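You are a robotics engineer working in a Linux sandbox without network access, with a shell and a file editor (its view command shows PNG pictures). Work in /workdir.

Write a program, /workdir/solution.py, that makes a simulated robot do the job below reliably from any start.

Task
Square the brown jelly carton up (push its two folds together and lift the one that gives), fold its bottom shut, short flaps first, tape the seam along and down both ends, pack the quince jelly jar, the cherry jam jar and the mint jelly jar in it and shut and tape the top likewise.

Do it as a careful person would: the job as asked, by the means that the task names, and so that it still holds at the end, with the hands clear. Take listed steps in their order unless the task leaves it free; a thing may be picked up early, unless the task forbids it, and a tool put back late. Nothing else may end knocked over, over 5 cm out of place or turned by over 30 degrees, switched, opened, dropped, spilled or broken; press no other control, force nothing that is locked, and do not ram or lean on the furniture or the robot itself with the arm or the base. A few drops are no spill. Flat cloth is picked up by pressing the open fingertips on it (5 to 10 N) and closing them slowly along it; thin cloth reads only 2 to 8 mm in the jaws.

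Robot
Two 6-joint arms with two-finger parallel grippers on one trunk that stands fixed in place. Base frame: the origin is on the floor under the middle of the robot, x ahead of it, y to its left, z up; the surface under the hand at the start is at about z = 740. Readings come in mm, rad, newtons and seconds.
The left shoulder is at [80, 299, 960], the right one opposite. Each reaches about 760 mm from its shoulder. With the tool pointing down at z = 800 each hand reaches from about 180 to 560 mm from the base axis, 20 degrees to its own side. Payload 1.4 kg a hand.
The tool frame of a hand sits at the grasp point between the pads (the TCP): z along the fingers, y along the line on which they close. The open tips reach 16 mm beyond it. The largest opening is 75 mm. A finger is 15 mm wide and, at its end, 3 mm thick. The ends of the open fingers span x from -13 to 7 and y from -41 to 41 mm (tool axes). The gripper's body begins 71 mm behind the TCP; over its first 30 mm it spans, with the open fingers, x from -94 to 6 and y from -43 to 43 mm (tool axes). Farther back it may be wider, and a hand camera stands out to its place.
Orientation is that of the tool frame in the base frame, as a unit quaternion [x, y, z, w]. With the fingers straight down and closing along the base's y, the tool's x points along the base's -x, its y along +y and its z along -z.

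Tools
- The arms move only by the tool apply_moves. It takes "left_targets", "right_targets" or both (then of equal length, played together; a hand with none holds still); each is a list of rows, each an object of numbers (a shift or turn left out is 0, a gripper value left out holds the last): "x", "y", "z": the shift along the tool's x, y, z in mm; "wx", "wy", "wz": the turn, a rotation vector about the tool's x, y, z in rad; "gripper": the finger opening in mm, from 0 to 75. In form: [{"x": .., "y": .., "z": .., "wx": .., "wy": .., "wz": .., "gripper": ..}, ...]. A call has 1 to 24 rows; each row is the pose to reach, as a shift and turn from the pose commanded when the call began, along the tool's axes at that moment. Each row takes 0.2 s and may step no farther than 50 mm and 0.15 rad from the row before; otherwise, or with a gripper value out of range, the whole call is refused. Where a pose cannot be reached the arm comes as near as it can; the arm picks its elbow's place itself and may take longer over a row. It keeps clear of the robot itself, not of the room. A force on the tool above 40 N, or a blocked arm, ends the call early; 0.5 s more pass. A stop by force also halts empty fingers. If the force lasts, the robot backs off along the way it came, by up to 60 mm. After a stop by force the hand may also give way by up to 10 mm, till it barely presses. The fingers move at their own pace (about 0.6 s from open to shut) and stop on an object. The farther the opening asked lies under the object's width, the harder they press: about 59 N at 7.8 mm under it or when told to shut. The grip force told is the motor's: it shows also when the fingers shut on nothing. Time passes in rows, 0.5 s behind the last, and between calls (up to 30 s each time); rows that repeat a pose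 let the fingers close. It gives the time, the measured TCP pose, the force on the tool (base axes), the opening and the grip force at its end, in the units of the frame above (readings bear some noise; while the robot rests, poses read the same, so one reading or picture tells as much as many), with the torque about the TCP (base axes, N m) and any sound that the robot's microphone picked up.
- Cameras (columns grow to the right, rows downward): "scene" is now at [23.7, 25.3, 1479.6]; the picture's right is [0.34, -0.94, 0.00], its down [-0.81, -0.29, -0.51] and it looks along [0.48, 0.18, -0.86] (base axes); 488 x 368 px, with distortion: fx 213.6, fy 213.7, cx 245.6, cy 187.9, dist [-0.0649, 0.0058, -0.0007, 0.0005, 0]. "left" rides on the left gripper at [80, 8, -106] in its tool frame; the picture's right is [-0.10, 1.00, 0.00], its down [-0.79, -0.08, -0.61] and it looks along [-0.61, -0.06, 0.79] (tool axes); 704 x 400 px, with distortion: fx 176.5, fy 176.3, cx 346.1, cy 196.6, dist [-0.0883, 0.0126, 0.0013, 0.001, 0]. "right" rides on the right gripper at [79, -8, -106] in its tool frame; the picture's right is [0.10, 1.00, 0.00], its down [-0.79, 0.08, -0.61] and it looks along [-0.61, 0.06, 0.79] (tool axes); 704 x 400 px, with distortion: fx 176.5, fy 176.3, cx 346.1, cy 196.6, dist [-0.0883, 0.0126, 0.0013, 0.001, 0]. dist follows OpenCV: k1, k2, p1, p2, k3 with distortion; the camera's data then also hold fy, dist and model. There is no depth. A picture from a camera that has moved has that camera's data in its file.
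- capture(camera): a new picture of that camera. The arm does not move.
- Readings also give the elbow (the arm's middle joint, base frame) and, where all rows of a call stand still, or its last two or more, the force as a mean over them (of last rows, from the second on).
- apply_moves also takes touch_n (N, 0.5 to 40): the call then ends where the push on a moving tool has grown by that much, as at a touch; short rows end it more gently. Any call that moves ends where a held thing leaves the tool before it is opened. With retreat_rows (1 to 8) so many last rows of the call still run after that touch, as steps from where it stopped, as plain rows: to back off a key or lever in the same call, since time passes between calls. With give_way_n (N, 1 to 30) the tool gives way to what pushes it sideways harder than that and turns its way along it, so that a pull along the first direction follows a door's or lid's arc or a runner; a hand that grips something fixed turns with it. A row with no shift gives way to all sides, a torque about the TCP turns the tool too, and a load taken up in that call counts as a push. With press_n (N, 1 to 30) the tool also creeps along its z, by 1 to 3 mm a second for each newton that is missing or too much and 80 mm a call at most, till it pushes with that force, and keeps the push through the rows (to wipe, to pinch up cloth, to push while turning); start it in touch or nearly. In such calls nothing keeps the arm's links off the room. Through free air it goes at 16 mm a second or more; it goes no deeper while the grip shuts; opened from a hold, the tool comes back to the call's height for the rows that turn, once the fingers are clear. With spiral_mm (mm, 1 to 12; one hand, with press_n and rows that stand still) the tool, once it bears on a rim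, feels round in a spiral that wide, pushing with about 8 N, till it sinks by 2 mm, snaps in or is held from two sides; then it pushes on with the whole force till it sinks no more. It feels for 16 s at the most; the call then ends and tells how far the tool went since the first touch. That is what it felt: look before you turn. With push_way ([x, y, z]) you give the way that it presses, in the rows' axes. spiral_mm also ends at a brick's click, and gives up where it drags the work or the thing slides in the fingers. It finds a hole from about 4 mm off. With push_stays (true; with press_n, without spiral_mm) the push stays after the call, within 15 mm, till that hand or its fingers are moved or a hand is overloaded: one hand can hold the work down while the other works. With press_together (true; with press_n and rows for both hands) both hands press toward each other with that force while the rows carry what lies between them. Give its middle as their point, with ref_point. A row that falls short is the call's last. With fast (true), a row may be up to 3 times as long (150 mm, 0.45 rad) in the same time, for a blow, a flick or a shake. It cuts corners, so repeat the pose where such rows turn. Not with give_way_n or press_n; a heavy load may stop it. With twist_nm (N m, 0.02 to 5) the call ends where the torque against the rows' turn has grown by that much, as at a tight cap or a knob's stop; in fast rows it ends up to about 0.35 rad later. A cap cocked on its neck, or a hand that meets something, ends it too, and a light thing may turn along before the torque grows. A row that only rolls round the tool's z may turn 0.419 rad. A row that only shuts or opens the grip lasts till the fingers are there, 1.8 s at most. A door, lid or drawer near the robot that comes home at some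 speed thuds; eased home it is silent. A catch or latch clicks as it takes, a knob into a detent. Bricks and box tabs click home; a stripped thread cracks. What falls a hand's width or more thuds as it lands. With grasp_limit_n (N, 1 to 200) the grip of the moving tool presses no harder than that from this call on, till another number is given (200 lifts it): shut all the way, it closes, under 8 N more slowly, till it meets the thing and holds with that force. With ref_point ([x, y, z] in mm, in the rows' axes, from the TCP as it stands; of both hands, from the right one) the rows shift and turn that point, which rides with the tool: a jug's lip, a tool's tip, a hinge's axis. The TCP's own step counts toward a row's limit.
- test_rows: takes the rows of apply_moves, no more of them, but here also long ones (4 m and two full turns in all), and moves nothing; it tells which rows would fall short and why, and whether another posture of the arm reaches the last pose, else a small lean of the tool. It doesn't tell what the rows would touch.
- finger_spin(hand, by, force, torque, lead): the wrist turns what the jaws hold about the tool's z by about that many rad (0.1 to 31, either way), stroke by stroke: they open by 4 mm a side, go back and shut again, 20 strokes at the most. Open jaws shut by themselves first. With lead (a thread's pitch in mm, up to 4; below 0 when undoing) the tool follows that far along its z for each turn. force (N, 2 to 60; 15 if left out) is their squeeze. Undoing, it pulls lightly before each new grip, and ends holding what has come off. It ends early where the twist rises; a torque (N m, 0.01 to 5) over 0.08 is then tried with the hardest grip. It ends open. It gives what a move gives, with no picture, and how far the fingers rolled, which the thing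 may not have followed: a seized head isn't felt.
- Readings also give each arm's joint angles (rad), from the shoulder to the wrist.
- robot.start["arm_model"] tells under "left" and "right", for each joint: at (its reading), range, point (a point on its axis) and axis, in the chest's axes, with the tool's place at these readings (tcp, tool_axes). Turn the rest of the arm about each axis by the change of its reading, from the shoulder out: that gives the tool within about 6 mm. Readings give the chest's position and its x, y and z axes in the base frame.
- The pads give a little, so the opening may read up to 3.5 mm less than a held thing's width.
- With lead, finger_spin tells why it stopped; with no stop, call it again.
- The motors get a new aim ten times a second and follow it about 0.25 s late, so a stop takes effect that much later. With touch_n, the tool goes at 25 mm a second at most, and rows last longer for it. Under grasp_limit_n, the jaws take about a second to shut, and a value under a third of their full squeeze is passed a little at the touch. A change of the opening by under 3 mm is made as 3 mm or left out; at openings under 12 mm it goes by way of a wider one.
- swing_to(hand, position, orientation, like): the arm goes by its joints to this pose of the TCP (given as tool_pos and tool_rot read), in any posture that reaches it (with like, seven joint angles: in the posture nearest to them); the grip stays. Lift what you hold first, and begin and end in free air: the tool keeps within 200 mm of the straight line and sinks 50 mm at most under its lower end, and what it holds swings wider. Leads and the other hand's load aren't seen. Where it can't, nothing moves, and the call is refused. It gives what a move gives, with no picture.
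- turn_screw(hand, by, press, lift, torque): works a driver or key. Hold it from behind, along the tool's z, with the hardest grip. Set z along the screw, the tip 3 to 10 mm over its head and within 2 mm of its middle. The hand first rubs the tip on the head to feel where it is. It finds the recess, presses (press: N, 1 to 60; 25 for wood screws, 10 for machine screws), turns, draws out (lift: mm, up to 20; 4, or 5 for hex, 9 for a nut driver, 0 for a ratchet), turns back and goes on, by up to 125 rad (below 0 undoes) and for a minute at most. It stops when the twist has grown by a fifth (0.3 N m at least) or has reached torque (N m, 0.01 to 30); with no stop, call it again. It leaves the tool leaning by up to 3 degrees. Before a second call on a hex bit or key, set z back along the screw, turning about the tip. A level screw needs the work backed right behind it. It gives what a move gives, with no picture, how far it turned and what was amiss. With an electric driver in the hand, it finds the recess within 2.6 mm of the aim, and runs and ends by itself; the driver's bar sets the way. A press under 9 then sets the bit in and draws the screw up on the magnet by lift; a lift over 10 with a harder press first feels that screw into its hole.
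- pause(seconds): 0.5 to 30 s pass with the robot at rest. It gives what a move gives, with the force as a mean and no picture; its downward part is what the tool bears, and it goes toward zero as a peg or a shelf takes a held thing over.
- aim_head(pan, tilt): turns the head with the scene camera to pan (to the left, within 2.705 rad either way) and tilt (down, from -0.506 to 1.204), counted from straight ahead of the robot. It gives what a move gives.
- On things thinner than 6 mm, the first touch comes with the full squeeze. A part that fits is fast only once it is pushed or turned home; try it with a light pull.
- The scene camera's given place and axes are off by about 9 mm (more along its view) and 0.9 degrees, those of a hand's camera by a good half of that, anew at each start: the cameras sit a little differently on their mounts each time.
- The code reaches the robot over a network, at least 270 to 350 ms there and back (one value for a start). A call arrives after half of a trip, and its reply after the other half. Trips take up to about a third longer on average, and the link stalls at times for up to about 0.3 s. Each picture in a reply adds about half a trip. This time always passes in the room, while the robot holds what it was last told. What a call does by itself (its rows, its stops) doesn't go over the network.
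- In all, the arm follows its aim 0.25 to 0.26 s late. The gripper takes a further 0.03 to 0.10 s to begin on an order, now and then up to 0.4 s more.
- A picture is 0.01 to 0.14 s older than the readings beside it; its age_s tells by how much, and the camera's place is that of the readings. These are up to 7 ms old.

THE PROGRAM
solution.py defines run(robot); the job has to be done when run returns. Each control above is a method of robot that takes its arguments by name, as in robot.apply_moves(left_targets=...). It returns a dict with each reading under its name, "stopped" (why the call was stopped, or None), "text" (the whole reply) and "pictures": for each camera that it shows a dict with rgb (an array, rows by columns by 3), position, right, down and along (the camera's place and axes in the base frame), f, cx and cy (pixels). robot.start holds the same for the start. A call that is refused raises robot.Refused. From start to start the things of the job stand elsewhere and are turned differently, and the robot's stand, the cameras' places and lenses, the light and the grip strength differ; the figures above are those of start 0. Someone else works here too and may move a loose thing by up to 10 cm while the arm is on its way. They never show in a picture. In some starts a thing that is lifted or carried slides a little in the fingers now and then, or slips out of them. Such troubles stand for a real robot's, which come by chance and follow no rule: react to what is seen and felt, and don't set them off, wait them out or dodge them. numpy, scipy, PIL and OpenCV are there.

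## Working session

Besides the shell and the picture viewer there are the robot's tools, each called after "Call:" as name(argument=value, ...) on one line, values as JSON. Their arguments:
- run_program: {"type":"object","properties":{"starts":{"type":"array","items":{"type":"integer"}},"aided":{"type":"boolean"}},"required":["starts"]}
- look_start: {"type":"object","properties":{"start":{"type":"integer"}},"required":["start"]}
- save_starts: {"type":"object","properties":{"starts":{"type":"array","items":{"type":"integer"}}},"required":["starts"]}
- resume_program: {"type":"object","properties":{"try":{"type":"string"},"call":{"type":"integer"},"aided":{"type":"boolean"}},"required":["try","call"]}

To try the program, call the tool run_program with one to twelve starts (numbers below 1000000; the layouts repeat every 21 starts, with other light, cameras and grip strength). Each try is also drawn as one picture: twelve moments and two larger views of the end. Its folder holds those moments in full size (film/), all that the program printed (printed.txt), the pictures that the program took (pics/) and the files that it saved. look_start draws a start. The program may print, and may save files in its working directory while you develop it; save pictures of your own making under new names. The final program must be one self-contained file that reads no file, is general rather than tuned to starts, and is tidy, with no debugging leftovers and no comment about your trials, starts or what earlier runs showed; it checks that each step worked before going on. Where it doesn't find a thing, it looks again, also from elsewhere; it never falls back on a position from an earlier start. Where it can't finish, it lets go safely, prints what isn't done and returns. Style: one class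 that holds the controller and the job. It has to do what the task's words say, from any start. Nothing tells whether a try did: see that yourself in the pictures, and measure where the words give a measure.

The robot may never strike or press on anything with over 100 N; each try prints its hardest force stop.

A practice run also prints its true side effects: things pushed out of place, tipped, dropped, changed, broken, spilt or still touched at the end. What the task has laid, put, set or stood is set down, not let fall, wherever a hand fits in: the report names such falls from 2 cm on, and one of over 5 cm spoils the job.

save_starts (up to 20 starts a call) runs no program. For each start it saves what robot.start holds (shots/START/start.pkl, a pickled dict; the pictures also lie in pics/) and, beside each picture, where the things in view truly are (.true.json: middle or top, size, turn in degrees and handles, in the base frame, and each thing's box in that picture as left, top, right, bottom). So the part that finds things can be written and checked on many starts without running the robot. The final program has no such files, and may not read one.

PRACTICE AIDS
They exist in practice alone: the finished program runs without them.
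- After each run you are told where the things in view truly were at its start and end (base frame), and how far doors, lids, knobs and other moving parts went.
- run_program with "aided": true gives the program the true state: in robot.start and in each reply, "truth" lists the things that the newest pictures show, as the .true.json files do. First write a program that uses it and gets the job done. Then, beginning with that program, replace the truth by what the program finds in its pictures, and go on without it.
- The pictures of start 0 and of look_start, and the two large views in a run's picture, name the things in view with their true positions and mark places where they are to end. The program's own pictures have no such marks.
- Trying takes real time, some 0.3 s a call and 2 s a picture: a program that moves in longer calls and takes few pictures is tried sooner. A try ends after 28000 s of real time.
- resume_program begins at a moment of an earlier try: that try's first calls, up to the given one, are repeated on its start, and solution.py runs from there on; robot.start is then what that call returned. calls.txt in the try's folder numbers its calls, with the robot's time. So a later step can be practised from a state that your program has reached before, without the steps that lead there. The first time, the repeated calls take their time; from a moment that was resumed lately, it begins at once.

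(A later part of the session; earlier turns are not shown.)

```bash
cd /workdir && cat src/b_vision.py
```

```text
# ---------------------------------------------------------------- pictures

def make_view(picture):
    """A picture's camera, and its colours as log ratios that are zero on the grey table."""
    rgb = cv2.GaussianBlur(picture['rgb'].astype(np.float32), (0, 0), 0.6) + 2
    red, green, blue = np.log(rgb).transpose(2, 0, 1)
    warm, lime, light = red - blue, green - (red + blue) / 2, rgb.mean(2)
    grey = (light > 60) & (rgb.max(2) < 245) & (np.abs(warm) < 0.4)
    cast = np.percentile(warm[grey], 25) if grey.any() else 0
    table = grey & (warm <= cast + 0.05)
    tint, shade = (np.median(lime[table]), np.median(light[table])) if table.any() else (0, 128)
    axes = np.column_stack([picture['right'], picture['down'], picture['along']])
    return SimpleNamespace(
        eye=np.array(picture['position'], float), axes=Rotation.from_matrix(axes).as_matrix(),
        focal=vec(picture['f'], picture.get('fy', picture['f'])), centre=vec(picture['cx'], picture['cy']),
        dist=np.array(picture['dist'], float), light=np.log(light), table_light=float(np.log(shade)),
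        warm=(warm - cast).astype(np.float32), lime=(lime - tint).astype(np.float32),
        brown=(rgb[..., 0] * np.exp(-cast) - rgb[..., 2]).astype(np.float32))


def distort(view, x):
    k1, k2, p1, p2, k3 = view.dist
    r2, a, b = dot(x, x)[..., None], x[..., :1], x[..., 1:]
    skew = np.concatenate([2 * p1 * a * b + p2 * (r2 + 2 * a * a), p1 * (r2 + 2 * b * b) + 2 * p2 * a * b], -1)
    return x * (1 + r2 * (k1 + r2 * (k2 + r2 * k3))) + skew


def project(view, points):
    local = (points - view.eye) @ view.axes
    depth = np.maximum(local[..., 2], 1e-3 + norm(local[..., :2]) / 3.5)
    return distort(view, local[..., :2] / depth[..., None]) * view.focal + view.centre


def in_picture(view, pixels, border=3):
    return ((pixels > border) & (pixels < np.array(view.light.shape[::-1]) - 1 - border)).all(-1)


def sample(image, pixels):
    grid = np.asarray(pixels, np.float32).reshape(-1, pixels.shape[-2], 2)
    return cv2.remap(image, grid, None, cv2.INTER_LINEAR, borderMode=cv2.BORDER_REPLICATE).reshape(pixels.shape[:-1])


def in_sight(view, points, border=3):
    """Whether the points are in the picture and not behind the robot."""
    centres, radii = view.balls
    rays, offsets = unit(points - view.eye), centres - view.eye
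    depth = rays @ offsets.T
    hidden = (dot(offsets, offsets) - depth ** 2 < radii ** 2) & (depth > 0)
    hidden &= depth - radii < norm(points - view.eye)[..., None]
    return in_picture(view, project(view, points), border) & ~hidden.any(-1)


def plan_view(middle, half, cell, z):
    """A square grid of points at height z."""
    steps = np.arange(-half, half + cell / 2, cell)
    return level(middle, z) + steps[:, None, None] * EX + steps[None, :, None] * EY


def peak(profiles):
    """The place of each row's maximum, between its samples, and its height."""
    rows, k = np.arange(len(profiles)), np.clip(profiles.argmax(1), 1, profiles.shape[1] - 2)
    before, at, after = (profiles[rows, k + d] for d in (-1, 0, 1))
    return k + np.clip((before - after) / np.minimum(2 * (before - 2 * at + after), -1e-6), -1, 1), profiles.max(1)


def rim_points(panels, rim, lift):
    chosen = panels[rim[:, 0].astype(int)]
    normal = unit(cross(chosen[:, 1], chosen[:, 2]))
    return chosen[:, 0] + (rim[:, None, 1:3] @ chosen[:, 1:])[:, 0] + lift[:, None] * normal


def rim_edges(view, panels, rim):
    """Where rim points appear: lift to the face that shows, point, outward direction in space and in the picture."""
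    chosen = panels[rim[:, 0].astype(int)]
    normal = unit(cross(chosen[:, 1], chosen[:, 2]))
    outward = unit((rim[:, None, 3:5] @ chosen[:, 1:])[:, 0])
    tangent = cross(normal, outward)
    beside = unit(cross(rim_points(panels, rim, np.zeros(len(rim))) - view.eye, tangent))
    beside *= np.sign(dot(beside, outward))[:, None]
    lift = 1.5 * np.sign(dot(view.eye - chosen[:, 0], normal))
    points = rim_points(panels, rim, lift)
    pixels = project(view, points)
    across = unit(project(view, points + tangent) - pixels)[:, ::-1] * [1, -1]
    return lift, points, beside, across * np.sign(dot(project(view, points + beside) - pixels, across))[:, None]


def match_outline(view, panels, reach):
    """The carton's outline points, and how many pixels farther out its brown ends near each (nan: nowhere)."""
    lift, points, beside, across = rim_edges(view, panels, RIM)
    shown = TOP_LAYER if np.ptp(panels[:, 0, 2]) < 15 else np.arange(12)
    keep = in_sight(view, points, 6) & np.isin(RIM[:, 0], shown)
    for gap in (2, 9):
        keep &= np.isinf(hits(panels[shown], view.eye, points + gap * beside - view.eye).min(1))
    rim, lift, points, across = RIM[keep], lift[keep], points[keep], across[keep]
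    if not len(rim):
        return rim, lift, points, across, np.zeros(0)
    steps = np.arange(-reach - 3, reach + 7.1, 0.5)
    line = project(view, points)[:, None] + steps[:, None] * across[:, None]
    warm, light, brown = (sample(image, line) for image in (view.warm, view.light, view.brown))
    grey = (warm < 0.28) & (light > np.log(45))
    ends = (warm[:, :-20] > 0.42) & (grey[:, 12:-8] | grey[:, 20:] & (shown is TOP_LAYER))
    place, height = peak(np.where(ends, brown[:, 4:-16] - brown[:, 8:-12], 0))
    return rim, lift, points, across, np.where(height > 6, steps[6] + place / 2, np.nan)


def brown_mask(view):
    return (view.warm > 0.42) & (view.lime < 0.17) & (view.lime > -0.12) & (view.light > np.log(25))


def silhouette(view, panels):
    mask = np.zeros(view.light.shape, np.uint8)
    for quad in np.round(project(view, panel_corners(panels)) * 8).astype(np.int32):
        cv2.fillConvexPoly(mask, quad, 1, shift=3)
    return mask


def centroid(mask):
    moments = cv2.moments(mask, True)
    return vec(moments['m10'], moments['m01']) / max(moments['m00'], 1)


def carton_blob(view):
    """The largest brown patch over the working area."""
    mask = cv2.morphologyEx(brown_mask(view).astype(np.uint8), cv2.MORPH_CLOSE, np.ones((3, 3), np.uint8))
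    count, labels = cv2.connectedComponents(cv2.morphologyEx(mask, cv2.MORPH_OPEN, np.ones((5, 5), np.uint8)))
    area = plan_view(vec(450, 0), 600, 10, TABLE + 30)[35:86]
    votes = np.bincount(np.round(sample(labels.astype(np.float32), project(view, area))).astype(int).ravel(),
                        minlength=count + 1)
    blob = (labels == 1 + votes[1:].argmax()).astype(np.uint8)
    outlines = cv2.findContours(blob, cv2.RETR_EXTERNAL, cv2.CHAIN_APPROX_SIMPLE)[0]
    return cv2.drawContours(blob, outlines, -1, 1, -1)


def overlay(view, blob, stance, state):
    """The state shifted so that its silhouette is centred on the blob, and how well the two then overlap."""
    state, target = state.copy(), centroid(blob)
    for _ in range(3):
        mask = silhouette(view, carton_panels(stance, state))
        middle = carton_middle(stance, state)
        slope = (project(view, middle + np.eye(3)[:2]) - project(view, middle)).T
        shift = np.linalg.solve(slope, target - centroid(mask))
        if norm(shift) < 3:
            break
        state[:2] += np.clip(shift, -250, 250)
    return np.count_nonzero(mask & blob) / max(np.count_nonzero(mask | blob), 1), state


def slot_depth(view, state):
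    """How dark the slots between the flaps are where a flat carton in this state has them on top."""
    along, across = heading(state[2]), heading(state[2] + 90)
    slots = level(state, TABLE + 11) - 35 * along + np.r_[-118:-58:5, 63:123:5][:, None, None] * across
    light = sample(view.light, project(view, slots + np.arange(-15, 16, 1.5)[:, None] * along))
    return np.median(np.median(light, 1) - light[:, 6:-6].min(1))


def flap_angle(view, stance, state, flap, least, most):
    """The angle of an upper flap at which its free edges best lie on edges that no other panel accounts for."""
    rim = RIM[(RIM[:, 0] == 8 + flap) & (RIM[:, 2] > 0.2)]
    angles, state, scores = np.arange(least, most + 1, 2.0), state.copy(), []
    others = np.delete(carton_panels(stance, state), 8 + flap, 0)
    for state[8 + flap] in angles:
        _, points, beside, across = rim_edges(view, carton_panels(stance, state), rim)
        inner, outer = (hits(others, view.eye, points + gap * beside - view.eye) for gap in (-6, 6))
        behind = [np.where(np.isfinite(depths.min(1)), depths.argmin(1), -1) for depths in (inner, outer)]
        shown = in_sight(view, points) & (inner.min(1) > 0.99)
        line = project(view, points)[:, None] + vec(-1, 1)[:, None] * across[:, None]
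        light, warm = sample(view.light, line), sample(view.warm, line)
        contrast = np.tanh((np.abs(np.diff(light)) + np.abs(np.diff(warm)))[:, 0] / 0.3) - 0.25
        scores.append((contrast * (behind[0] == behind[1]) - (warm[:, 0] < 0.2))[shown].sum())
    return angles[np.argmax(scores)]


def climb(score, start, steps):
    """A local maximum of score and its height, found by steps that are halved again and again."""
    best, top = start, score(start)
    for size in np.repeat([1, 1 / 2, 1 / 4, 1 / 8], [12, 4, 4, 4]):
        trials = best + size * np.r_[np.diag(steps), -np.diag(steps)]
        scores = [score(trial) for trial in trials]
        if max(scores) > top:
            best, top = trials[np.argmax(scores)], max(scores)
    return best, top


def ramp(value, low, high):
    return np.clip((value - low) / (high - low), 0, 1).astype(np.float32)


def look_up(view, image, points):
    """The image at points in space, zero where they are out of sight."""
    return sample(image, project(view, points)) * in_sight(view, points)


def edge_strength(view, inside, outside):
    pixels = project(view, np.stack([inside, outside], -2))
    return np.mean(sum(np.diff(sample(image, pixels)) ** 2 for image in (view.light, view.warm, view.lime)) ** 0.4)


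def find_jars(view, middle, half):
    """Standing jars near a place, by their gold or glaring lids, the clearest first."""
    gold = ramp(view.lime - 0.15 * view.warm, 0.03, 0.07) * ramp(view.warm - 1.3 * view.lime, 0, 0.1)
    lid = np.maximum(gold, ramp(view.light - view.table_light, 0.3, 0.45))
    grid, disc = plan_view(middle, half, 4, JAR_TOP), norm(plan_view(NONE, 24, 4, 0)) < 23
    filled = cv2.filter2D(sample(lid, project(view, grid)), -1, disc / disc.sum())
    places, filled = grid[filled > 0.6], filled[filled > 0.6]
    if not len(places):
        return []
    away = bearing(places - view.eye)[:, None]
    spokes = heading(away + np.arange(-110, 111, 10))
    scores = (filled - sample(lid, project(view, places[:, None] + 37 * spokes)).mean(1)) * in_sight(view, places)
    jars = []
    while scores.max() > 0.45:
        k = scores.argmax()
        gap = 0.6 * norm(places[k] - view.eye) / view.focal[0]
        inside, outside = (LID_RADIUS - gap) * spokes[k], (LID_RADIUS + gap) * spokes[k]
        at = level(climb(lambda xy: edge_strength(view, level(xy, JAR_TOP) + inside, level(xy, JAR_TOP) + outside),
                         places[k, :2], vec(1, 1))[0], JAR_TOP)
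        body = project(view, at - 26 * heading(away[k] + np.arange(-45, 46, 15)) - np.r_[22:66:6][:, None, None] * UP)
        jars.append(SimpleNamespace(at=at, score=scores[k], green=np.percentile(sample(view.lime, body), 70),
                                    orange=np.percentile(sample(view.brown, body), 70),
                                    slant=norm((at - view.eye)[:2]) / (view.eye[2] - JAR_TOP)))
        scores[norm(places - places[k]) < 48] = 0
    return jars


def find_gun(view, middle, half):
    """The lying tape gun near a place, by its blue handle and hub and its roll; one find for each side that fits."""
    blue, orange = ramp(-view.warm, 0.1, 0.25), ramp(view.warm, 0.3, 0.45)
    patch = plan_view(NONE, 80, 5, 0).reshape(-1, 3)
    bar, hub, ring = patch[np.abs(patch[:, 1]) <= 35], patch[norm(patch) < 35], patch[np.abs(norm(patch) - 44) < 7]
    weight = np.clip(np.minimum(1.4 - np.abs(bar[:, 1]) / 18, 5 - np.abs(bar[:, 0]) / 14), -0.5, 1)
    weight /= weight.clip(0).sum()

    def score(pose, side):
        R = lying_axes(pose[2], side)
        handle = level(pose, GUN_HEIGHT)
        top = level(handle + R @ (HUB - HANDLE), GUN_HEIGHT + HUB[2])
        return (look_up(view, blue, handle + bar @ R.T) @ weight + 0.6 * look_up(view, blue, top + hub).mean()
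                + 0.4 * look_up(view, orange - blue, top + ring).mean()) / 2

    grid = plan_view(middle, half, 6, GUN_HEIGHT)
    mask = (sample(blue, project(view, grid)) > 0.5) & in_picture(view, project(view, grid))
    _, labels, stats, _ = cv2.connectedComponentsWithStats(mask.astype(np.uint8))
    spots = [grid[labels == k].mean(0)[:2] for k in np.argsort(-stats[:, 4])[:6] if k and stats[k, 4] > 20]
    guesses = [np.r_[spot, yaw] for spot in spots for yaw in range(0, 360, 15)]
    guns = []
    for side in (1, -1) if guesses else ():
        guess = max(guesses, key=lambda pose: score(pose, side))
        pose, height = climb(lambda pose: score(pose, side), guess, vec(6, 6, 3))
        axes = lying_axes(pose[2], side)
        guns.append(SimpleNamespace(at=level(pose, GUN_HEIGHT) - axes @ HANDLE, axes=axes, score=height))
    return [gun for gun in guns if gun.score > 0.5]


def hub_shift(view, at, axes):
    """How far the held gun's hub is from where it should be, along the gun's axes."""
    spokes = heading(np.arange(0, 360, 10)) @ axes.T
    hub = at + axes @ HUB
    spokes = spokes[in_picture(view, project(view, hub + 40 * spokes), 8)]

    def score(shift, gap):
        inner, outer = (sample(view.warm, project(view, hub + axes @ shift + (36 + g) * spokes)) for g in (-gap, gap))
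        return np.mean(np.tanh(outer / 0.3) - np.tanh(inner / 0.3))

    shift = NONE
    for gap in (9, 4, 1.5):
        shift, fit = climb(lambda shift: score(shift, gap), shift, np.full(3, gap / 3))
    return shift if fit > 0.8 else np.full(3, np.inf)


def taped(view, middle, along, across, span):
    """The share of a stretch on the carton's face that differs in colour from the card on both sides of it."""
    points = middle + np.linspace(*span, 12)[:, None, None] * along + vec(-44, -8, 8, 44)[:, None] * across
    points = points[in_sight(view, points).all(1)]
    if len(points) < 6:
        return np.nan
    colours = np.stack([sample(image, project(view, points)) for image in (view.light, view.warm, view.lime)], -1)
    return np.mean(dot(colours[:, 1] - colours[:, 0], colours[:, 2] - colours[:, 3]) > 0.07 ** 2)


def bare_table(view, grid):
    """Which points of a plan view show the grey table."""
    pixels = project(view, grid)
    warm, lime, light = (sample(cv2.GaussianBlur(image, (0, 0), 1), pixels)
                         for image in (view.warm, view.lime, view.light - view.table_light))
    return (np.abs(warm) < 0.1) & (np.abs(lime) < 0.05) & (light > -0.6) & (light < 0.4) & in_sight(view, grid)


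# ---------------------------------------------------------------- calibration

# One estimate holds each arm's errors with its camera's, those of the scene camera, and the carton's state.
PARTS = {'left': np.arange(18), 'right': 18 + np.arange(18), 'scene': 36 + np.arange(6)}
CARTON = 42 + np.arange(12)
ARM_SPREAD = np.repeat([0.035, 5, 0.02, 1, 0.006], [6, 3, 3, 3, 3])
SPREAD = np.r_[ARM_SPREAD, ARM_SPREAD, 5, 5, 9, 0.01, 0.01, 0.01, np.zeros(12)]
JITTER = np.repeat([1.2, 0.005], 3)     # of a hand's camera from one picture to the next


def place_camera(view, estimate, jitter=np.zeros(6)):
    errors = estimate[PARTS[view.name]]
    p, R = view.told if view.name == 'scene' else true_chain(view.name, errors, view.q, view.loads)[:2]
    twist = rodrigues(errors[-3:] + jitter[3:])
    view.eye = p + R @ (TIP + twist @ (view.mount[0] - TIP) + errors[-6:-3] + jitter[:3])
    view.axes = R @ twist @ view.mount[1]


def camera_mount(views):
    """The place of a hand's camera in its tool's axes, from where the dark corners of the open fingers show."""
    view, light = views[0], np.mean([view.light for view in views], 0)
    view.eye, view.axes = view.mount
    corners, steps, seen = vec((5, 39, 14.5), (5, -39, 14.5)), np.arange(1.5, 8)[:, None], []
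    for corner in corners:
        mirror, pixel = np.sign(corner), project(view, corner)
        edges = project(view, corner + mirror * [-1.5 * EY - steps * EX, EY + steps * vec(0, 0.5, -2)]) - pixel
        across = unit(edges[:, -1:] - edges[:, :1])[..., ::-1] * [1, -1]
        across *= np.sign(dot(across, edges[:, -1:] - edges[::-1, -1:]))[..., None]

        def score(at):
            outer, inner = (sample(light, at[..., None, None, :] + edges + s * across) for s in (1, -1))
            return np.tanh(2 * (outer - inner)).mean((-1, -2))

        trials = pixel + vec(*product(range(-18, 19), repeat=2))
        seen.append(climb(score, trials[score(trials).argmax()], vec(0.5, 0.5))[0])

    def misses(eye):
        view.eye = eye
        return (project(view, corners) - seen).ravel()

    return least_squares(misses, view.eye).x, view.axes


def refine(view, stance, estimate, covariance):
    """Updates the estimate from the carton's outline. Also gives the share of the outline that then fits."""
    size = len(estimate)
    start = np.r_[estimate, np.zeros(6)]
    prior = np.diag(np.r_[np.zeros(size), (JITTER * (0.15 if view.name == 'scene' else 1)) ** 2])
    prior[:size, :size] = covariance
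    spread = np.sqrt(np.diag(prior))
    active = [k for k in np.r_[PARTS[view.name], CARTON, size:size + 6] if spread[k] > 0]

    def panels_at(x):
        place_camera(view, x, x[size:])
        return carton_panels(stance, x[CARTON])

    def seen_at(x):
        points = rim_points(panels_at(x), rim, lift)
        return dot(project(view, points), across)

    x, reach = start, 28
    for _ in range(7):
        rim, lift, _, across, offset = match_outline(view, panels_at(x), reach)
        found = np.isfinite(offset)
        if found.sum() < 20:
            return estimate, covariance, 0
        slopes, now = np.zeros((len(rim), size + 6)), seen_at(x)
        for k in active:
            slopes[:, k] = (seen_at(x + 0.01 * spread[k] * (np.arange(size + 6) == k)) - now) / (0.01 * spread[k])
        slopes, miss = slopes[found], offset[found]
        wanted, expected = miss + slopes @ (x - start), slopes @ prior @ slopes.T
        reach = min(reach, 2 + 3 * np.sqrt(np.median(np.diag(expected))))
        for scale in (reach / 2, reach / 4, reach / 6):
            noise = 0.4 ** 2 * max(1, found.sum() / 30) * (1 + (miss / max(scale, 0.6)) ** 2) * max(1, scale / 2)
            gain = np.linalg.solve(expected + np.diag(noise), slopes @ prior).T
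            x = start + gain @ wanted
            miss = wanted - slopes @ (x - start)
        reach = max(3, round(reach * 0.6))
    panels_at(x)
    after = (prior - gain @ slopes @ prior)[:size, :size]
    return x[:size], (after + after.T) / 2, np.count_nonzero(np.abs(miss) < 1.2) / len(rim)
```

```bash
cd /workdir && cat dev/hook.py && cat build.sh && cat t/c.py && cat t/ed.py && sed -n 278,286p src/e_steps.py
```

```text
import pickle, glob, os, traceback, time, json
import sys, types
sys.modules['waymod'] = types.ModuleType('waymod'); sys.modules['waymod'].Way = Way; Way.__module__ = 'waymod'
np.set_printoptions(precision=1, suppress=True, linewidth=200)
START = int(os.getcwd().split('start')[-1].split('_')[0]) if 'start' in os.getcwd() else -1


class Rec:
    def __init__(s, robot):
        s._r = robot; s.start = robot.start; s.Refused = robot.Refused; s._f = open('calls.pkl', 'wb'); s.n = 0; s.truth = robot.start.get('truth', [])
        s._dump('start', {}, robot.start)
    def _dump(s, name, kw, r):
        pickle.dump((name, kw, r), s._f); s._f.flush()
    def __getattr__(s, name):
        def f(**kw):
            try: r = getattr(s._r, name)(**kw)
            except s.Refused as e:
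                LOG('REFUSED', name, str(e)[:300]); raise
            s.n += 1; s._dump(name, kw, r)
            if 'truth' in r: s.truth = r['truth']
            extra = [l for l in r['text'].split('\n') if not l.startswith(('left_', 'right_', 'chest', 'head', 'clock', 'stops so far')) and 'joints allow' not in l and l.strip() and l.replace('rip', '').strip(', ') != 'heard:']
            if name != 'capture' and (extra or r.get('stopped')): LOG('   !! #%d' % s.n, name, str(r.get('stopped'))[:200], [e[:220] for e in extra])
            return r
        return f


LOGF = None
def LOG(*a): print(*a, file=LOGF, flush=True)


def true_state(things, psi_hint=None):
    T = {t['name'].replace('brown jelly carton ', ''): t for t in things}
    a = [T[k]['now'] if k != 'back wall' else 180 - T[k]['now'] for k in ('left wall', 'right wall', 'back wall') if k in T]
    deg = a[0] if a else 90; e = vec(cos(deg), 0, sin(deg)); mid = {'front': -75 * e, 'right': 110 * EX, 'back': 75 * e, 'left': -110 * EX}; A = []; B = []; fl = []
    for k, m in mid.items():
        h = 50.5 if k in ('front', 'back') else 46.75
        if k + ' wall' in T: A.append(m * 1.015); B.append(T[k + ' wall']['centre'])
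        for e2, sg in (('bottom', -1), ('top', 1)):
            n = '%s %s flap' % (k, e2)
            if n in T: A.append(m + sg * h * EY); B.append(T[n]['pivot']); fl.append('%s%s=%d' % (k[0], e2[0], T[n]['now']))
    if 'brown jelly carton' in T: A.append(mid['front']); B.append(T['brown jelly carton']['centre'])
    if len(A) < 3: return None
    A = np.array(A); B = np.array(B, float); R = Rotation.align_vectors(B - B.mean(0), A - A.mean(0))[0].as_matrix(); o = B.mean(0) - R @ A.mean(0)
    psi = bearing(R[:, 0]) if abs(R[2, 0]) < .9 else bearing(R[:, 1]) - 90
    if psi_hint is not None: psi = psi_hint + wrap(psi - psi_hint, 180)
    return o, psi, deg, np.degrees(np.arccos(np.abs(R[2]).max())), ' '.join(f for f in fl if not f.endswith('=0'))


class Dev(CartonPacker):
    verbose = False
    def tr(self):
        t = true_state(self.robot.truth, self.carton[2])
        return 'true %s %.1f open %.0f tilt %.0f %s' % t if t else ''
    def tthings(self):
        return ' '.join('%s%s%s' % (t['name'].split()[0][:4], np.array(t['centre']).astype(int), ('t%d' % t['tilt'] if t.get('tilt') else '') + ('y%d' % t['yaw'] if 'gun' in t['name'] else '')) for t in self.robot.truth if 'jar' in t['name'] or 'gun' in t['name'])
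    def measure(self, view):
        f = super().measure(view)
        LOG('  #%d measure %s %.2f %s' % (self.robot.n, view.name, f[0], f[1]), f[2][:4], '|', self.tr()); return f
    def read_flaps(self, *a):
        f = super().read_flaps(*a); LOG('  flaps', f, self.tr()); return f
    def find_jars(self):
        super().find_jars(); LOG('  #%d jars' % self.robot.n, *['%s%s' % (k[:4], v[:2]) for k, v in self.jars.items()], '|', self.tthings())
    def find_gun(self):
        super().find_gun(); LOG('  #%d gun' % self.robot.n, self.gun[0], '%.0f' % bearing(self.gun[1][:, 0]), self.gun[1][2, 2], '|', self.tthings())
    def pick(self, hand, way, *a):
        LOG('  #%d pick' % self.robot.n, hand, way.p, 'z', way.R[:, 2].round(2).tolist(), '|', self.tthings())
        super().pick(hand, way, *a); LOG('    width', self.opening(hand))
    def release(self, hand, way):
        LOG('  #%d release' % self.robot.n, hand, way.p, 'width', self.opening(hand)); super().release(hand, way)
    def route(self, hand, start, end, opening):
        t = time.process_time(); r = super().route(hand, start, end, opening)
        if len(r) > 2 or time.process_time() - t > 1: LOG('  route', hand, len(r), '%.1fs' % (time.process_time() - t), chain(hand, end)[0])
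        return r
    def aim(self, hand, q, forces=()):
        m = np.minimum(q - LOWER, UPPER - q)
        if m.min() < self.worst[0]: self.worst = (m.min(), hand, m.argmin(), chain(hand, q)[0])
        return super().aim(hand, q, forces)
    def play(self, tracks, **o):
        if self.worst[0] < 0: LOG('  LIMIT %.2f' % self.worst[0], *self.worst[1:])
        self.worst = (9,)
        super().play(tracks, **o)
        if self.verbose: LOG('    #%d' % self.robot.n, *['%s %s lag %s' % (h[0], self.goal[h].p.round(), (self.felt(h) - self.goal[h].p - self.goal[h].R @ TIP).round()) for h in tracks], self.tr())
    def withdraw(self):
        try: super().withdraw()
        except Exception as e:
            LOG('WITHDRAW FAILED', e); raise
    def survey(self):
        super().survey(); LOG('  site', self.site)
        cv2.imwrite('map.png', np.dstack([np.minimum(self.table, 255), np.minimum(self.free * 2, 255), 255 * (self.table > 0)]).astype(np.uint8)[::-1, ::-1])
    def work(self, first=0, last=99):
        self.worst = (9,); self.first = first; self.last = last; self.index = first - 1
        super().work()
    def steps(self):
        return super().steps()[self.first:self.last]
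    def attempt(self, step, *a):
        self.index += 1
        pickle.dump(({k: v for k, v in self.__dict__.items() if k != 'robot'}, self.robot.n), open('state_%02d.pkl' % self.index, 'wb'))
        LOG('== %d %s call %d t=%.0f cpu=%.0f' % (self.index, CartonPacker.steps(self)[self.index][0], self.robot.n, self.reading['clock'], time.process_time()))
        self.verbose = self.index in VERBOSE
        return super().attempt(self.logged(step), *a)
    def logged(self, step):
        def f(*a):
            try: step(*a)
            except Exception as e:
                LOG('TROUBLE #%d' % self.robot.n, str(e)[:200], ['%s:%d' % (f.name, f.lineno) for f in traceback.extract_tb(sys.exc_info()[2])][1:]); raise
        return f


def run(robot):
    global LOGF
    LOGF = open('log.txt', 'w')
    job = Dev(Rec(robot)) if not RESUME else Dev.__new__(Dev)
    first = 0
    if RESUME:
        job.robot = Rec(robot); first = RESUME[1]
        state, job.robot.n = pickle.load(open(glob.glob('/workdir/runs/%s/state_%02d.pkl' % RESUME)[0], 'rb'))
        job.__dict__.update(state)
    try:
        job.work(first, LAST)
    except Exception:
        LOG(traceback.format_exc()); raise
    job.index += 1
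    pickle.dump(({k: v for k, v in job.__dict__.items() if k != 'robot'}, job.robot.n), open('state_%02d.pkl' % job.index, 'wb'))
    LOG('== END call %d t=%.0f' % (job.robot.n, job.reading['clock']))
#!/bin/bash
# build.sh final | build.sh dev "LAST=5; RESUME=('063_start6',3); VERBOSE=(6,)"
cd /workdir; cat src/a_geometry.py src/b_vision.py src/c_ways.py src/d_job.py src/e_steps.py > solution.py
if [ "$1" = dev ]; then cat dev/hook.py >> solution.py; echo "LAST=99; RESUME=None; VERBOSE=(); $2" >> solution.py; fi
python3 -m py_compile solution.py; wc -l solution.py
import sys
exec(open('/workdir/t/lib.py').read())
D=load(sys.argv[1]); a,b=int(sys.argv[2]),int(sys.argv[3]); hs=sys.argv[4] if len(sys.argv)>4 else 'lr'
for k in range(a,min(b+1,len(D))):
    n,kw,r=D[k]
    s='%d %s '%(k,n)+' '.join('%s:%d'%(x[0],len(v)) if 'targets' in x else '%s=%s'%(x,v) for x,v in kw.items() if x not in('position','orientation'))
    if 'left_tool_pos' in r:
        for h in HANDS:
            if h[0] in hs: s+=' | %s %s w%.1f F%s'%(h[0],np.array(r[h+'_tool_pos']),r[h+'_grip_width'],np.array(r[h+'_ft_force']))
    print(s,r.get('stopped') or '',' '.join('%s%s'%(t['name'][:4],np.array(t['centre']).astype(int)) for t in r.get('truth',[]) if 'jar' in t['name'] and len(sys.argv)>5))

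def sub(f,a,b,n=1):
    s=open('/workdir/src/'+f).read(); assert s.count(a)>=1,(f,a); open('/workdir/src/'+f,'w').write(s.replace(a,b) if n==0 else s.replace(a,b,n))
def between(f,a,b,new):
    s=open('/workdir/src/'+f).read(); i=s.index(a); j=s.index(b,i); open('/workdir/src/'+f,'w').write(s[:i]+new+s[j:])
            change = np.r_[self.site[:2] + (x, y) - self.carton[:2], yaw - self.carton[2], np.zeros(9)]
            if norm(change[:2]) < 14 and abs(change[2]) < 5:
                return
            height, plans = STANCES[self.stance][1] + LONG_HINGE + FLAP - 23, []
            for hand, flap, place, slope, way_round in product(HANDS, (1, -1), (-60, 0, 60), (-15, 0, 15, 30), (1, -1)):
                ways = [Way(level(state, height) + flap * HALF_WIDTH * heading(state[2] + 90) + place * heading(state[2]),
                            leaning(way_round * heading(state[2]), slope), 45)
                        for state in self.carton + np.linspace(0, 1, 7)[:, None] * change]
                plans.append((hand, abs(place) / 20, [backed(ways[0], 55), *ways, backed(ways[-1], 55)]))
```

```bash
cd /workdir && cat runs/065_start0/log.txt | cut -c1-230 | tail -n 90; ls runs/065_start0 runs/065_start0/film; ls runs/065_start0/pics | tail -30
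```

```text
  #367 measure scene 0.99 stilted [394.5  -2.8  85.3  89.6] | true [394.9  -2.2 866.3] 84.8 open 91 tilt 0 fb=1 ft=1 rb=94 lb=93
  #373 measure scene 0.89 stilted [441.6   6.7 149.1  91.6] | true [437.5   7.8 866.2] 149.2 open 87 tilt 0 lb=93
== 12 shut and tape the bottom call 373 t=724 cpu=31
  #373 measure scene 0.90 stilted [442.1   7.3 149.   91.8] | true [437.5   7.8 866.2] 149.2 open 87 tilt 0 lb=93
  #373 jars quin[375.2 495.4] cher[225.  266.6] mint[ 238. -257.] | quin[376 500 776] cher[231 265 767]t90 mint[ 236 -258  776] blue[ 593 -446  769]y44
  #373 gun [ 597.2 -441.2  769. ] 45 1.0 | quin[376 500 776] cher[231 265 767]t90 mint[ 236 -258  776] blue[ 593 -446  769]y44
  #373 gun [ 597.2 -441.2  769. ] 45 1.0 | quin[376 500 776] cher[231 265 767]t90 mint[ 236 -258  776] blue[ 593 -446  769]y44
    #374 l [467. 142. 977.] lag [1. 2. 2.] true [437.9   7.4 866.3] 149.2 open 87 tilt 0 ft=1 rb=94 lb=93
    #375 r [344. -91. 977.] lag [ 1.  2. -2.] true [437.9   7.4 866.3] 149.2 open 87 tilt 0 ft=1 rb=94 lb=93
  #376 measure scene 0.89 stilted [442.4   7.5 149.   91.8] | true [437.9   7.4 866.3] 149.2 open 87 tilt 0 ft=1 rb=94 lb=93
    #377 l [451. 114. 977.] lag [ 1.  0. -3.] r [360. -64. 977.] lag [-2.  0. -0.] true [437.9   7.4 866.3] 149.2 open 87 tilt 0 ft=1 rb=94 lb=93
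    #378 l [447. 108. 977.] lag [ 1. -0. -2.] r [365. -57. 977.] lag [-2. -1. -1.] true [437.7   7.9 866.3] 148.9 open 87 tilt 0 ft=1 rb=94 lb=93
    #379 l [443. 101. 978.] lag [-2. -1. -2.] r [369. -50. 978.] lag [1. 1. 3.] true [437.4   8.4 866.3] 149.7 open 87 tilt 0 fb=8 ft=1 rb=94 bb=7 lb=93
    #380 l [439.  94. 977.] lag [-1.  0. -3.] r [373. -44. 977.] lag [-2. -2. -5.] true [437.4   8.2 866.3] 149.8 open 87 tilt 0 fb=14 ft=1 rb=94 bb=13 lb=93
    #381 l [435.  86. 975.] lag [ 1.  1. -3.] r [377. -35. 975.] lag [-0. -1. -3.] true [437.2   7.4 866.3] 149.6 open 87 tilt 0 fb=25 ft=1 rb=94 bb=22 lb=93
    #382 l [429.  77. 970.] lag [ 2.  1. -2.] r [383. -27. 970.] lag [-1. -2. -3.] true [437.2   7.4 866.3] 149.6 open 87 tilt 0 fb=38 ft=1 rb=94 bb=35 lb=93
    #383 l [425.  69. 963.] lag [3. 3. 0.] r [387. -19. 963.] lag [-2. -2. -3.] true [437.1   7.4 866.3] 149.6 open 87 tilt 0 fb=52 ft=1 rb=94 bb=47 lb=93
    #384 l [422.  63. 954.] lag [-7. -6. -4.] r [391. -12. 954.] lag [-1. -2. -3.] true [437.4   7.4 866.3] 149.7 open 87 tilt 0 fb=66 ft=1 rb=94 bb=72 lb=93
    #385 l [419.  58. 944.] lag [-17.  -3. -11.] r [394.  -8. 944.] lag [-0. -1. -4.] true [438.4   9.4 866.3] 149.7 open 87 tilt 0 fb=79 rb=94 bb=90 bt=1 lb=93
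    #386 l [418.  56. 935.] lag [ 1.  4. -1.] r [395.  -5. 935.] lag [-2. -1. -1.] true [438.4   9.4 866.3] 149.7 open 87 tilt 0 fb=90 rb=94 bb=90 bt=1 lb=93
    #387 l [418.  55. 930.] lag [ 1. -1.  5.] r [396.  -5. 930.] lag [ 2. -0.  4.] true [438.4   9.4 866.3] 149.7 open 87 tilt 0 fb=90 rb=94 bb=90 bt=1 lb=93
    #388 l [393.  43. 936.] lag [ 0.  1. -0.] true [438.4   9.4 866.3] 149.7 open 87 tilt 0 fb=90 rb=94 bb=90 bt=1 lb=93
    #389 r [ 330. -116. 1035.] lag [-1. -0. -5.] true [438.4   9.4 866.3] 149.7 open 87 tilt 0 fb=90 rb=94 bb=90 bt=1 lb=93
    #390 l [395.  39. 940.] lag [ 2.  0. -1.] true [438.4   9.4 866.3] 149.7 open 87 tilt 0 fb=90 rb=94 bb=90 bt=1 lb=93
    #392 r [ 559. -505.  860.] lag [0. 1. 4.] true [438.3   9.5 866.3] 149.7 open 87 tilt 0 fb=90 rb=94 bb=90 bt=1 lb=93
  #394 pick right [ 577.4 -488.1  764. ] z [0.24, 0.24, -0.94] | quin[376 500 776] cher[231 265 767]t90 mint[ 236 -258  776] blue[ 593 -446  769]y44
    #395 r [ 565. -501.  813.] lag [ 1. -1.  4.] true [438.4   9.4 866.4] 149.7 open 87 tilt 0 fb=90 rb=94 bb=90 bt=1 lb=93
    #396 r [ 565. -501.  813.] lag [-1.  0. -0.] true [438.4   9.4 866.4] 149.7 open 87 tilt 0 fb=90 rb=94 bb=90 bt=1 lb=93
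    #397 r [ 577. -488.  764.] lag [-1.  2.  0.] true [438.4   9.4 866.4] 149.7 open 87 tilt 0 fb=90 rb=94 bb=90 bt=1 lb=93
    #398 r [ 577. -488.  764.] lag [1. 0. 1.] true [438.4   9.4 866.4] 149.7 open 87 tilt 0 fb=90 rb=94 bb=90 bt=1 lb=93
    #399 r [ 577. -488.  799.] lag [-1.  2. -7.] true [438.4   9.4 866.4] 149.7 open 87 tilt 0 fb=90 rb=94 bb=90 bt=1 lb=93
    width 21.8
    #401 r [ 639. -105. 1062.] lag [ 3.  3. -0.] true [438.4   9.4 866.4] 149.7 open 87 tilt 0 fb=90 rb=94 bb=90 bt=1 lb=93
    #402 r [ 631. -100. 1043.] lag [ 3. -2. -5.] true [438.4   9.4 866.4] 149.7 open 87 tilt 0 fb=90 rb=94 bb=90 bt=1 lb=93
    #403 r [ 624.  -96. 1043.] lag [3. 1. 0.] true [438.4   9.4 866.4] 149.7 open 87 tilt 0 fb=90 rb=94 bb=90 bt=1 lb=93
    #404 r [ 613.  -92. 1043.] lag [ 2. -0.  1.] true [438.4   9.4 866.4] 149.7 open 87 tilt 0 fb=90 rb=94 bb=90 bt=1 lb=93
    #405 r [ 605.  -87. 1043.] lag [ 2. -1.  0.] true [438.4   9.4 866.4] 149.7 open 87 tilt 0 fb=90 rb=94 bb=90 bt=1 lb=93
    #408 r [ 496.  -21. 1125.] lag [ 5. -3. -3.] true [438.4   9.4 866.4] 149.7 open 87 tilt 0 fb=90 rb=94 bb=90 bt=1 lb=93
    #409 l [455.  73. 932.] lag [-2. -0.  5.] true [437.9   8.9 866.4] 149.5 open 87 tilt 0 fb=90 rb=94 bb=90 bt=1 lb=93
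    #413 r [ 230.  138. 1075.] lag [ 1. -2.  4.] true [438.    8.9 866.4] 149.5 open 87 tilt 0 fb=90 rb=94 bb=90 bt=1 lb=93
    #414 r [ 211.  150. 1073.] lag [ 1. -1.  6.] true [438.    8.9 866.4] 149.5 open 87 tilt 0 fb=90 rb=94 bb=90 bt=1 lb=93
    #415 r [ 212.  149. 1041.] lag [ 1.  0. 10.] true [438.    8.9 866.4] 149.5 open 87 tilt 0 fb=90 rb=94 bb=90 bt=1 lb=93
    #416 r [ 219.  143. 1038.] lag [1. 0. 2.] true [438.    8.9 866.4] 149.5 open 87 tilt 0 fb=90 rb=94 bb=90 bt=1 lb=93
    #417 l [455.  73. 932.] lag [-2.  0.  4.] true [438.    8.9 866.4] 149.5 open 87 tilt 0 fb=90 rb=94 bb=90 bt=1 lb=93
   !! #419 apply_moves None ['heard: snap']
    #419 r [ 252.  125. 1021.] lag [1. 1. 6.] true [438.2   9.  866.4] 149.6 open 87 tilt 0 fb=90 rb=94 bb=90 bt=1 lb=93
    #420 r [ 268.  116. 1030.] lag [-0.  1.  7.] true [438.4   9.  866.4] 149.6 open 87 tilt 0 fb=90 rb=94 bb=90 bt=1 lb=93
    #421 r [ 284.  106. 1037.] lag [-2.  5. 13.] true [438.4   9.  866.4] 149.6 open 88 tilt 0 fb=90 rb=94 bb=90 bt=1 lb=93
    #422 r [ 240.  132. 1047.] lag [2. 1. 7.] true [438.4   9.  866.4] 149.6 open 88 tilt 0 fb=90 rb=93 bb=90 bt=1 lb=93
    #423 l [455.  73. 962.] lag [-3. -0. -3.] true [438.    8.4 866.4] 149.5 open 88 tilt 0 fb=90 rb=93 bb=90 lb=93
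    #424 l [ 280.  430. 1000.] lag [ 3.  1. -2.] true [438.    8.4 866.4] 149.5 open 88 tilt 0 fb=90 rb=93 bb=90 lb=93
  route right 3 0.5s [ 574.  -495.4  799.9]
    #426 r [ 577. -488.  799.] lag [3. 0. 6.] true [437.9   8.7 866.4] 149.5 open 88 tilt 0 bb=90 lb=93
  #426 release right [ 577.4 -488.1  764. ] width 21.8
    #427 r [ 577. -488.  778.] lag [3. 0. 6.] true [437.9   8.7 866.4] 149.5 open 88 tilt 0 bb=90 lb=93
    #428 r [ 577. -488.  764.] lag [-1. -2.  0.] true [437.9   8.7 866.4] 149.5 open 88 tilt 0 bb=90 lb=93
    #429 r [ 577. -488.  764.] lag [ 1. -0.  1.] true [437.9   8.7 866.4] 149.5 open 88 tilt 0 bb=90 lb=93
    #430 r [ 562. -504.  850.] lag [ 1.  2. -6.] true [437.7   8.8 866.2] 149.5 open 88 tilt 0 bb=90 lb=93
    #431 r [ 280. -430. 1000.] lag [ 4. -1. -1.] true [437.5   8.5 866.2] 149.4 open 88 tilt 0 fb=90 bb=90 lb=93
== 13 turn the carton upright call 431 t=860 cpu=34
  #432 measure scene 0.91 stilted [444.    9.3 149.7  92. ] | true [437.5   8.5 866.2] 149.4 open 88 tilt 0 fb=90 bb=90 lb=93
  #432 jars quin[375.  495.2] cher[225.6 266.5] mint[ 237.2 -257.2] | quin[376 500 776] cher[231 265 767]t90 mint[ 236 -258  776] blue[ 592 -448  769]y45
  #432 gun [ 595.6 -443.1  769. ] 46 1.0 | quin[376 500 776] cher[231 265 767]t90 mint[ 236 -258  776] blue[ 592 -448  769]y45
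  #435 measure scene 0.90 stilted [444.1   9.3 149.7  92.2] | true [438.    8.4 866.4] 149.5 open 88 tilt 0 fb=90 rb=93 bb=90 lb=93
  #437 measure scene 0.93 stilted [439.1   8.2 180.2  92.1] | true [435.5   8.6 866.4] 179.8 open 87 tilt 0 fb=90 rb=93 bb=90 lb=93
  #440 measure scene 0.94 stilted [438.6   8.3 180.4  92.1] | true [435.5   8.6 866.4] 179.8 open 87 tilt 0 fb=90 rb=93 bb=90 lb=93
  #446 measure scene 0.79 on end [424.   -6.3 -91.2  90.7] | true [419.2  -0.8 853.5] -90.9 open 87 tilt 3 rb=92 bb=90 lb=92
  #449 measure scene 0.76 on end [424.   -6.8 -90.8  90.4] | true [419.2  -0.8 853.5] -90.9 open 87 tilt 3 rb=92 bb=90 lb=92
  #457 measure scene 0.93 upright [344.3  -1.3 178.   87.3] | true [342.7  -0.3 792.3] 178.2 open 87 tilt 0 
== 14 pack the quince jar call 457 t=917 cpu=35
  #457 measure scene 0.94 upright [344.3  -1.3 178.   87.2] | true [342.7  -0.3 792.3] 178.2 open 87 tilt 0 
  #457 jars quin[375.  495.2] cher[225. 267.] mint[ 237.2 -257. ] | quin[376 500 776] cher[231 265 767]t90 mint[ 236 -258  776] blue[ 592 -448  769]y45
  #460 pick left [375.8 499.  808. ] z [-0.15, 0.08, -0.98] | quin[376 500 776] cher[231 265 767]t90 mint[ 236 -258  776] blue[ 592 -448  769]y45
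    width 49.4
  #467 measure scene 0.95 upright [344.3  -0.8 178.3  87.4] | true [343.   -0.3 792.3] 178.2 open 87 tilt 0 fb=90 rb=91 bb=90 lb=90
  #470 release left [269.2  24.3 814. ] width 49.4
== 15 pack the cherry jar call 474 t=945 cpu=36
  #476 measure scene 0.94 upright [344.6   4.  178.4  87.2] | true [342.7   4.7 792.3] 178.2 open 87 tilt 0 
  #484 jars cher[226.6 318.1] mint[ 237.2 -257. ] | quin[272  30 783] cher[231 265 767]t90 mint[ 236 -258  776] blue[ 592 -448  769]y45
TROUBLE #488 the jar is not where it was ['pack:1297', 'take_jar:1226']
  #491 measure scene 0.93 upright [344.5   4.  178.4  87.3] | true [342.7   4.7 792.3] 178.2 open 87 tilt 0 
  #493 jars cher[228.8 314.5] mint[ 237.2 -257. ] | quin[272  30 783] cher[231 265 767]t90 mint[ 236 -258  776] blue[ 592 -448  769]y45
TROUBLE #497 the jar is not where it was ['pack:1297', 'take_jar:1226']
  #500 measure scene 0.93 upright [344.5   3.9 178.3  87.4] | true [342.7   4.7 792.3] 178.2 open 87 tilt 0 
  #502 jars cher[222.9 313.8] mint[ 237.2 -257. ] | quin[272  30 783] cher[231 265 767]t90 mint[ 236 -258  776] blue[ 592 -448  769]y45
TROUBLE #506 the jar is not where it was ['pack:1297', 'take_jar:1226']
  #509 measure scene 0.94 upright [344.6   3.8 178.3  87.3] | true [342.7   4.7 792.3] 178.2 open 87 tilt 0 
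  #511 jars cher[226.5 318.1] mint[ 237.2 -257. ] | quin[272  30 783] cher[231 265 767]t90 mint[ 236 -258  776] blue[ 592 -448  769]y45
TROUBLE #515 the jar is not where it was ['pack:1297', 'take_jar:1226']
== END call 517 t=996
runs/065_start0:
calls.pkl
calls.txt
film
film.png
log.txt
map.png
pics
printed.txt
solution.py
state_00.pkl
state_01.pkl
state_02.pkl
state_03.pkl
state_04.pkl
state_05.pkl
state_06.pkl
state_07.pkl
state_08.pkl
state_09.pkl
state_10.pkl
state_11.pkl
state_12.pkl
state_13.pkl
state_14.pkl
state_15.pkl
state_16.pkl

runs/065_start0/film:
00_0s.png
01_138s.png
02_363s.png
03_440s.png
04_548s.png
05_643s.png
06_724s.png
07_869s.png
08_933s.png
09_969s.png
10_984s.png
11_997s.png
519_left.json
519_left.png
523_left.json
523_left.png
524_scene.json
524_scene.png
527_scene.json
527_scene.png
529_left.json
529_left.png
532_left.json
532_left.png
533_scene.json
533_scene.png
536_scene.json
536_scene.png
538_left.json
538_left.png
541_left.json
541_left.png
542_scene.json
542_scene.png
545_scene.json
545_scene.png
547_left.json
547_left.png
550_left.json
550_left.png
551_scene.json
551_scene.png
```

```bash
cd /workdir && cat t/lib.py v.py; df -h /workdir | tail -1; du -sh runs
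```

```text
import pickle,glob,sys,time
exec(open('/workdir/src/a_geometry.py').read()); exec(open('/workdir/src/b_vision.py').read())
np.set_printoptions(precision=1,suppress=True,linewidth=190)
def load(n):
    d=sorted(glob.glob('/workdir/runs/%s'%n) or glob.glob('/workdir/runs/%s*'%n))[-1]
    out=[]; f=open(d+'/calls.pkl','rb')
    while True:
        try: out.append(pickle.load(f))
        except EOFError: return out
def reading(r,h): return np.array(r[h+'_tool_pos']),Rotation.from_quat(r[h+'_tool_rot']).as_matrix()
def mounts(start):
    M={'scene':(NONE,np.eye(3))}
    for h in HANDS:
        v=make_view(start['pictures'][h]); p,R=reading(start,h); M[h]=(R.T@(v.eye-p),R.T@v.axes)
    return M
def view_of(pic,name,last,M,est):
    v=make_view(pic); v.name=name; v.mount=M[name]; v.told=(v.eye,v.axes); v.loads=[]; v.rgb=pic['rgb']
    if name!='scene':
        R=v.axes@M[name][1].T; v.q=solve(name,v.eye-R@M[name][0],R)[0]
    place_camera(v,est); C=[];Rr=[]
    for h in HANDS:
        c,r=arm_balls(true_chain(h,est[PARTS[h]],solve(h,*reading(last,h))[0]),last[h+'_grip_width'])
        if h==name: c,r=c[:8],r[:8]
        C.append(c);Rr.append(r)
    v.balls=(np.concatenate(C),np.concatenate(Rr)); return v
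def truth_flat(r):
    for t in r.get('truth',[]):
        if t['name']=='brown jelly carton inside':
            return np.r_[(np.array(t['top'])+turn(UP,t['yaw'])@[75,44,0])[:2],t['yaw']]
def draw(v,panels,im=None,sc=2):
    im=cv2.resize(v.rgb[...,::-1].copy(),None,fx=sc,fy=sc,interpolation=cv2.INTER_CUBIC)
    rim,lift,pts,across,off=match_outline(v,panels,3)
    for p,o in zip(project(v,pts),off): cv2.circle(im,tuple(np.round((p+.5)*sc-.5).astype(int)),1,(0,255,0) if abs(o)<1.2 else (0,0,255),-1)
    return im
def sheet(ims,cols,name='/workdir/tmp/m.png'):
    h=max(i.shape[0] for i in ims); w=max(i.shape[1] for i in ims); M=np.zeros(((len(ims)+cols-1)//cols*h,cols*w,3),np.uint8)
    for k,i in enumerate(ims): M[k//cols*h:k//cols*h+i.shape[0],k%cols*w:k%cols*w+i.shape[1]]=i
    cv2.imwrite(name,M)
def truth_state(r,psi_hint=None):
    """stance, state from the truth; unknown flaps nan"""
    T={t['name'].replace('brown jelly carton ',''):t for t in r.get('truth',[])}
    a=[T[k]['now'] if k!='back wall' else 180-T[k]['now'] for k in('left wall','right wall','back wall') if k in T]
    deg=a[0] if a else 90; e=vec(cos(deg),0,sin(deg)); mid={'front':-75*e,'right':110*EX,'back':75*e,'left':-110*EX}; A=[];B=[];fl=[]
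    for k,m in mid.items():
        h=50.5 if k in('front','back') else 46.75
        if k+' wall' in T: A.append(m*1.015); B.append(T[k+' wall']['centre'])
        for e2,sg in(('bottom',-1),('top',1)):
            n='%s %s flap'%(k,e2)
            if n in T: A.append(m+sg*h*EY); B.append(T[n]['pivot']); fl.append((np.array(T[n]['pivot']),T[n]['now']))
    if 'brown jelly carton' in T: A.append(mid['front']); B.append(T['brown jelly carton']['centre'])
    if len(A)<3: return None,None
    A=np.array(A);B=np.array(B,float); R=Rotation.align_vectors(B-B.mean(0),A-A.mean(0))[0].as_matrix(); o=B.mean(0)-R@A.mean(0)
    if R[2,2]>.99: stance='lying'; psi=bearing(R[:,0])
    elif abs(R[2,1])>.99:
        stance='stilted' if o[2]>830 else 'upright'; psi=bearing(R[:,0])
        if psi_hint is not None: psi=psi_hint+wrap(psi-psi_hint,180)
        else: psi=psi%180 if psi%180>45 else psi%180+180
        if R[2,1]<0: deg=180-deg
    elif abs(R[2,0])>.99: stance='on end'; psi=bearing(R[:,1])-90
    else: return 'tilted',np.r_[o,deg]
    st=np.r_[o[:2],psi,deg,np.zeros(8)]; P=carton_panels(stance,st); hinge=P[4:,0]+P[4:,1]/2; st[4:]=np.nan
    for p,now in fl: st[4+norm(hinge-p).argmin()]=now
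    if abs(carton_middle(stance,st)[2]-o[2])>6: return 'lifted',np.r_[o,deg]
    return stance,st
import json
def start_views(cams=('scene','left','right')):
    for k in range(20):
        S=pickle.load(open('/workdir/shots/%d/start.pkl'%k,'rb')); M=mounts(S)
        for cam in cams:
            yield 's%d'%k,view_of(S['pictures'][cam],cam,S,M,np.zeros(54)),json.load(open('/workdir/shots/%d/pics/000_%s.true.json'%(k,cam)))['things']
def run_views(run,cams=('scene','left','right')):
    D=load(run); M=mounts(D[0][2])
    for name,kw,r in D:
        if 'left_tool_pos' in r: last=r
        if name=='capture' and kw['camera'] in cams: yield run,view_of(r['pictures'][kw['camera']],kw['camera'],last,M,np.zeros(54)),r['truth']
#!/usr/bin/env python3
"""v.py run cols scale name[:x0,y0,x1,y1] ...  (hand pictures are turned by 180 degrees; crop applies after turning)"""
import sys,glob,cv2,numpy as np
run=sorted(glob.glob('/workdir/runs/%s*'%sys.argv[1]))[-1] if sys.argv[1]!='L' else sorted(glob.glob('/workdir/runs/*'),key=lambda x:int(x.split('/')[-1].split('_')[0]))[-1]
cols=int(sys.argv[2]); sc=float(sys.argv[3]); ims=[]
for a in sys.argv[4:]:
    n,_,crop=a.partition(':')
    for f in sorted(glob.glob(run+'/pics/'+n+'*.png')) or sorted(glob.glob(run+'/'+n+'*.png')):
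        if '000_' in f and n.startswith('*'): continue
        i=cv2.imread(f)
        if '/pics/' in f and 'scene' not in f: i=cv2.rotate(i,cv2.ROTATE_180)
        if crop:
            x0,y0,x1,y1=map(int,crop.split(',')); i=i[y0:y1,x0:x1]
        i=cv2.resize(i,None,fx=sc,fy=sc,interpolation=cv2.INTER_CUBIC if sc>1 else cv2.INTER_AREA)
        cv2.putText(i,f.split('/')[-1][:-4],(3,14),cv2.FONT_HERSHEY_SIMPLEX,0.5,(0,255,255),1)
        ims.append(i)
h=max(i.shape[0] for i in ims); w=max(i.shape[1] for i in ims); rows=(len(ims)+cols-1)//cols
M=np.zeros((rows*h,min(cols,len(ims))*w,3),np.uint8)
for k,i in enumerate(ims):
    r,c=divmod(k,cols); M[r*h:r*h+i.shape[0],c*w:c*w+i.shape[1]]=i
cv2.imwrite('/workdir/tmp/m.png',M); print(run,len(ims),M.shape)
/dev/vda        252G  3.2G   78G   4% /
1.5G	runs
```

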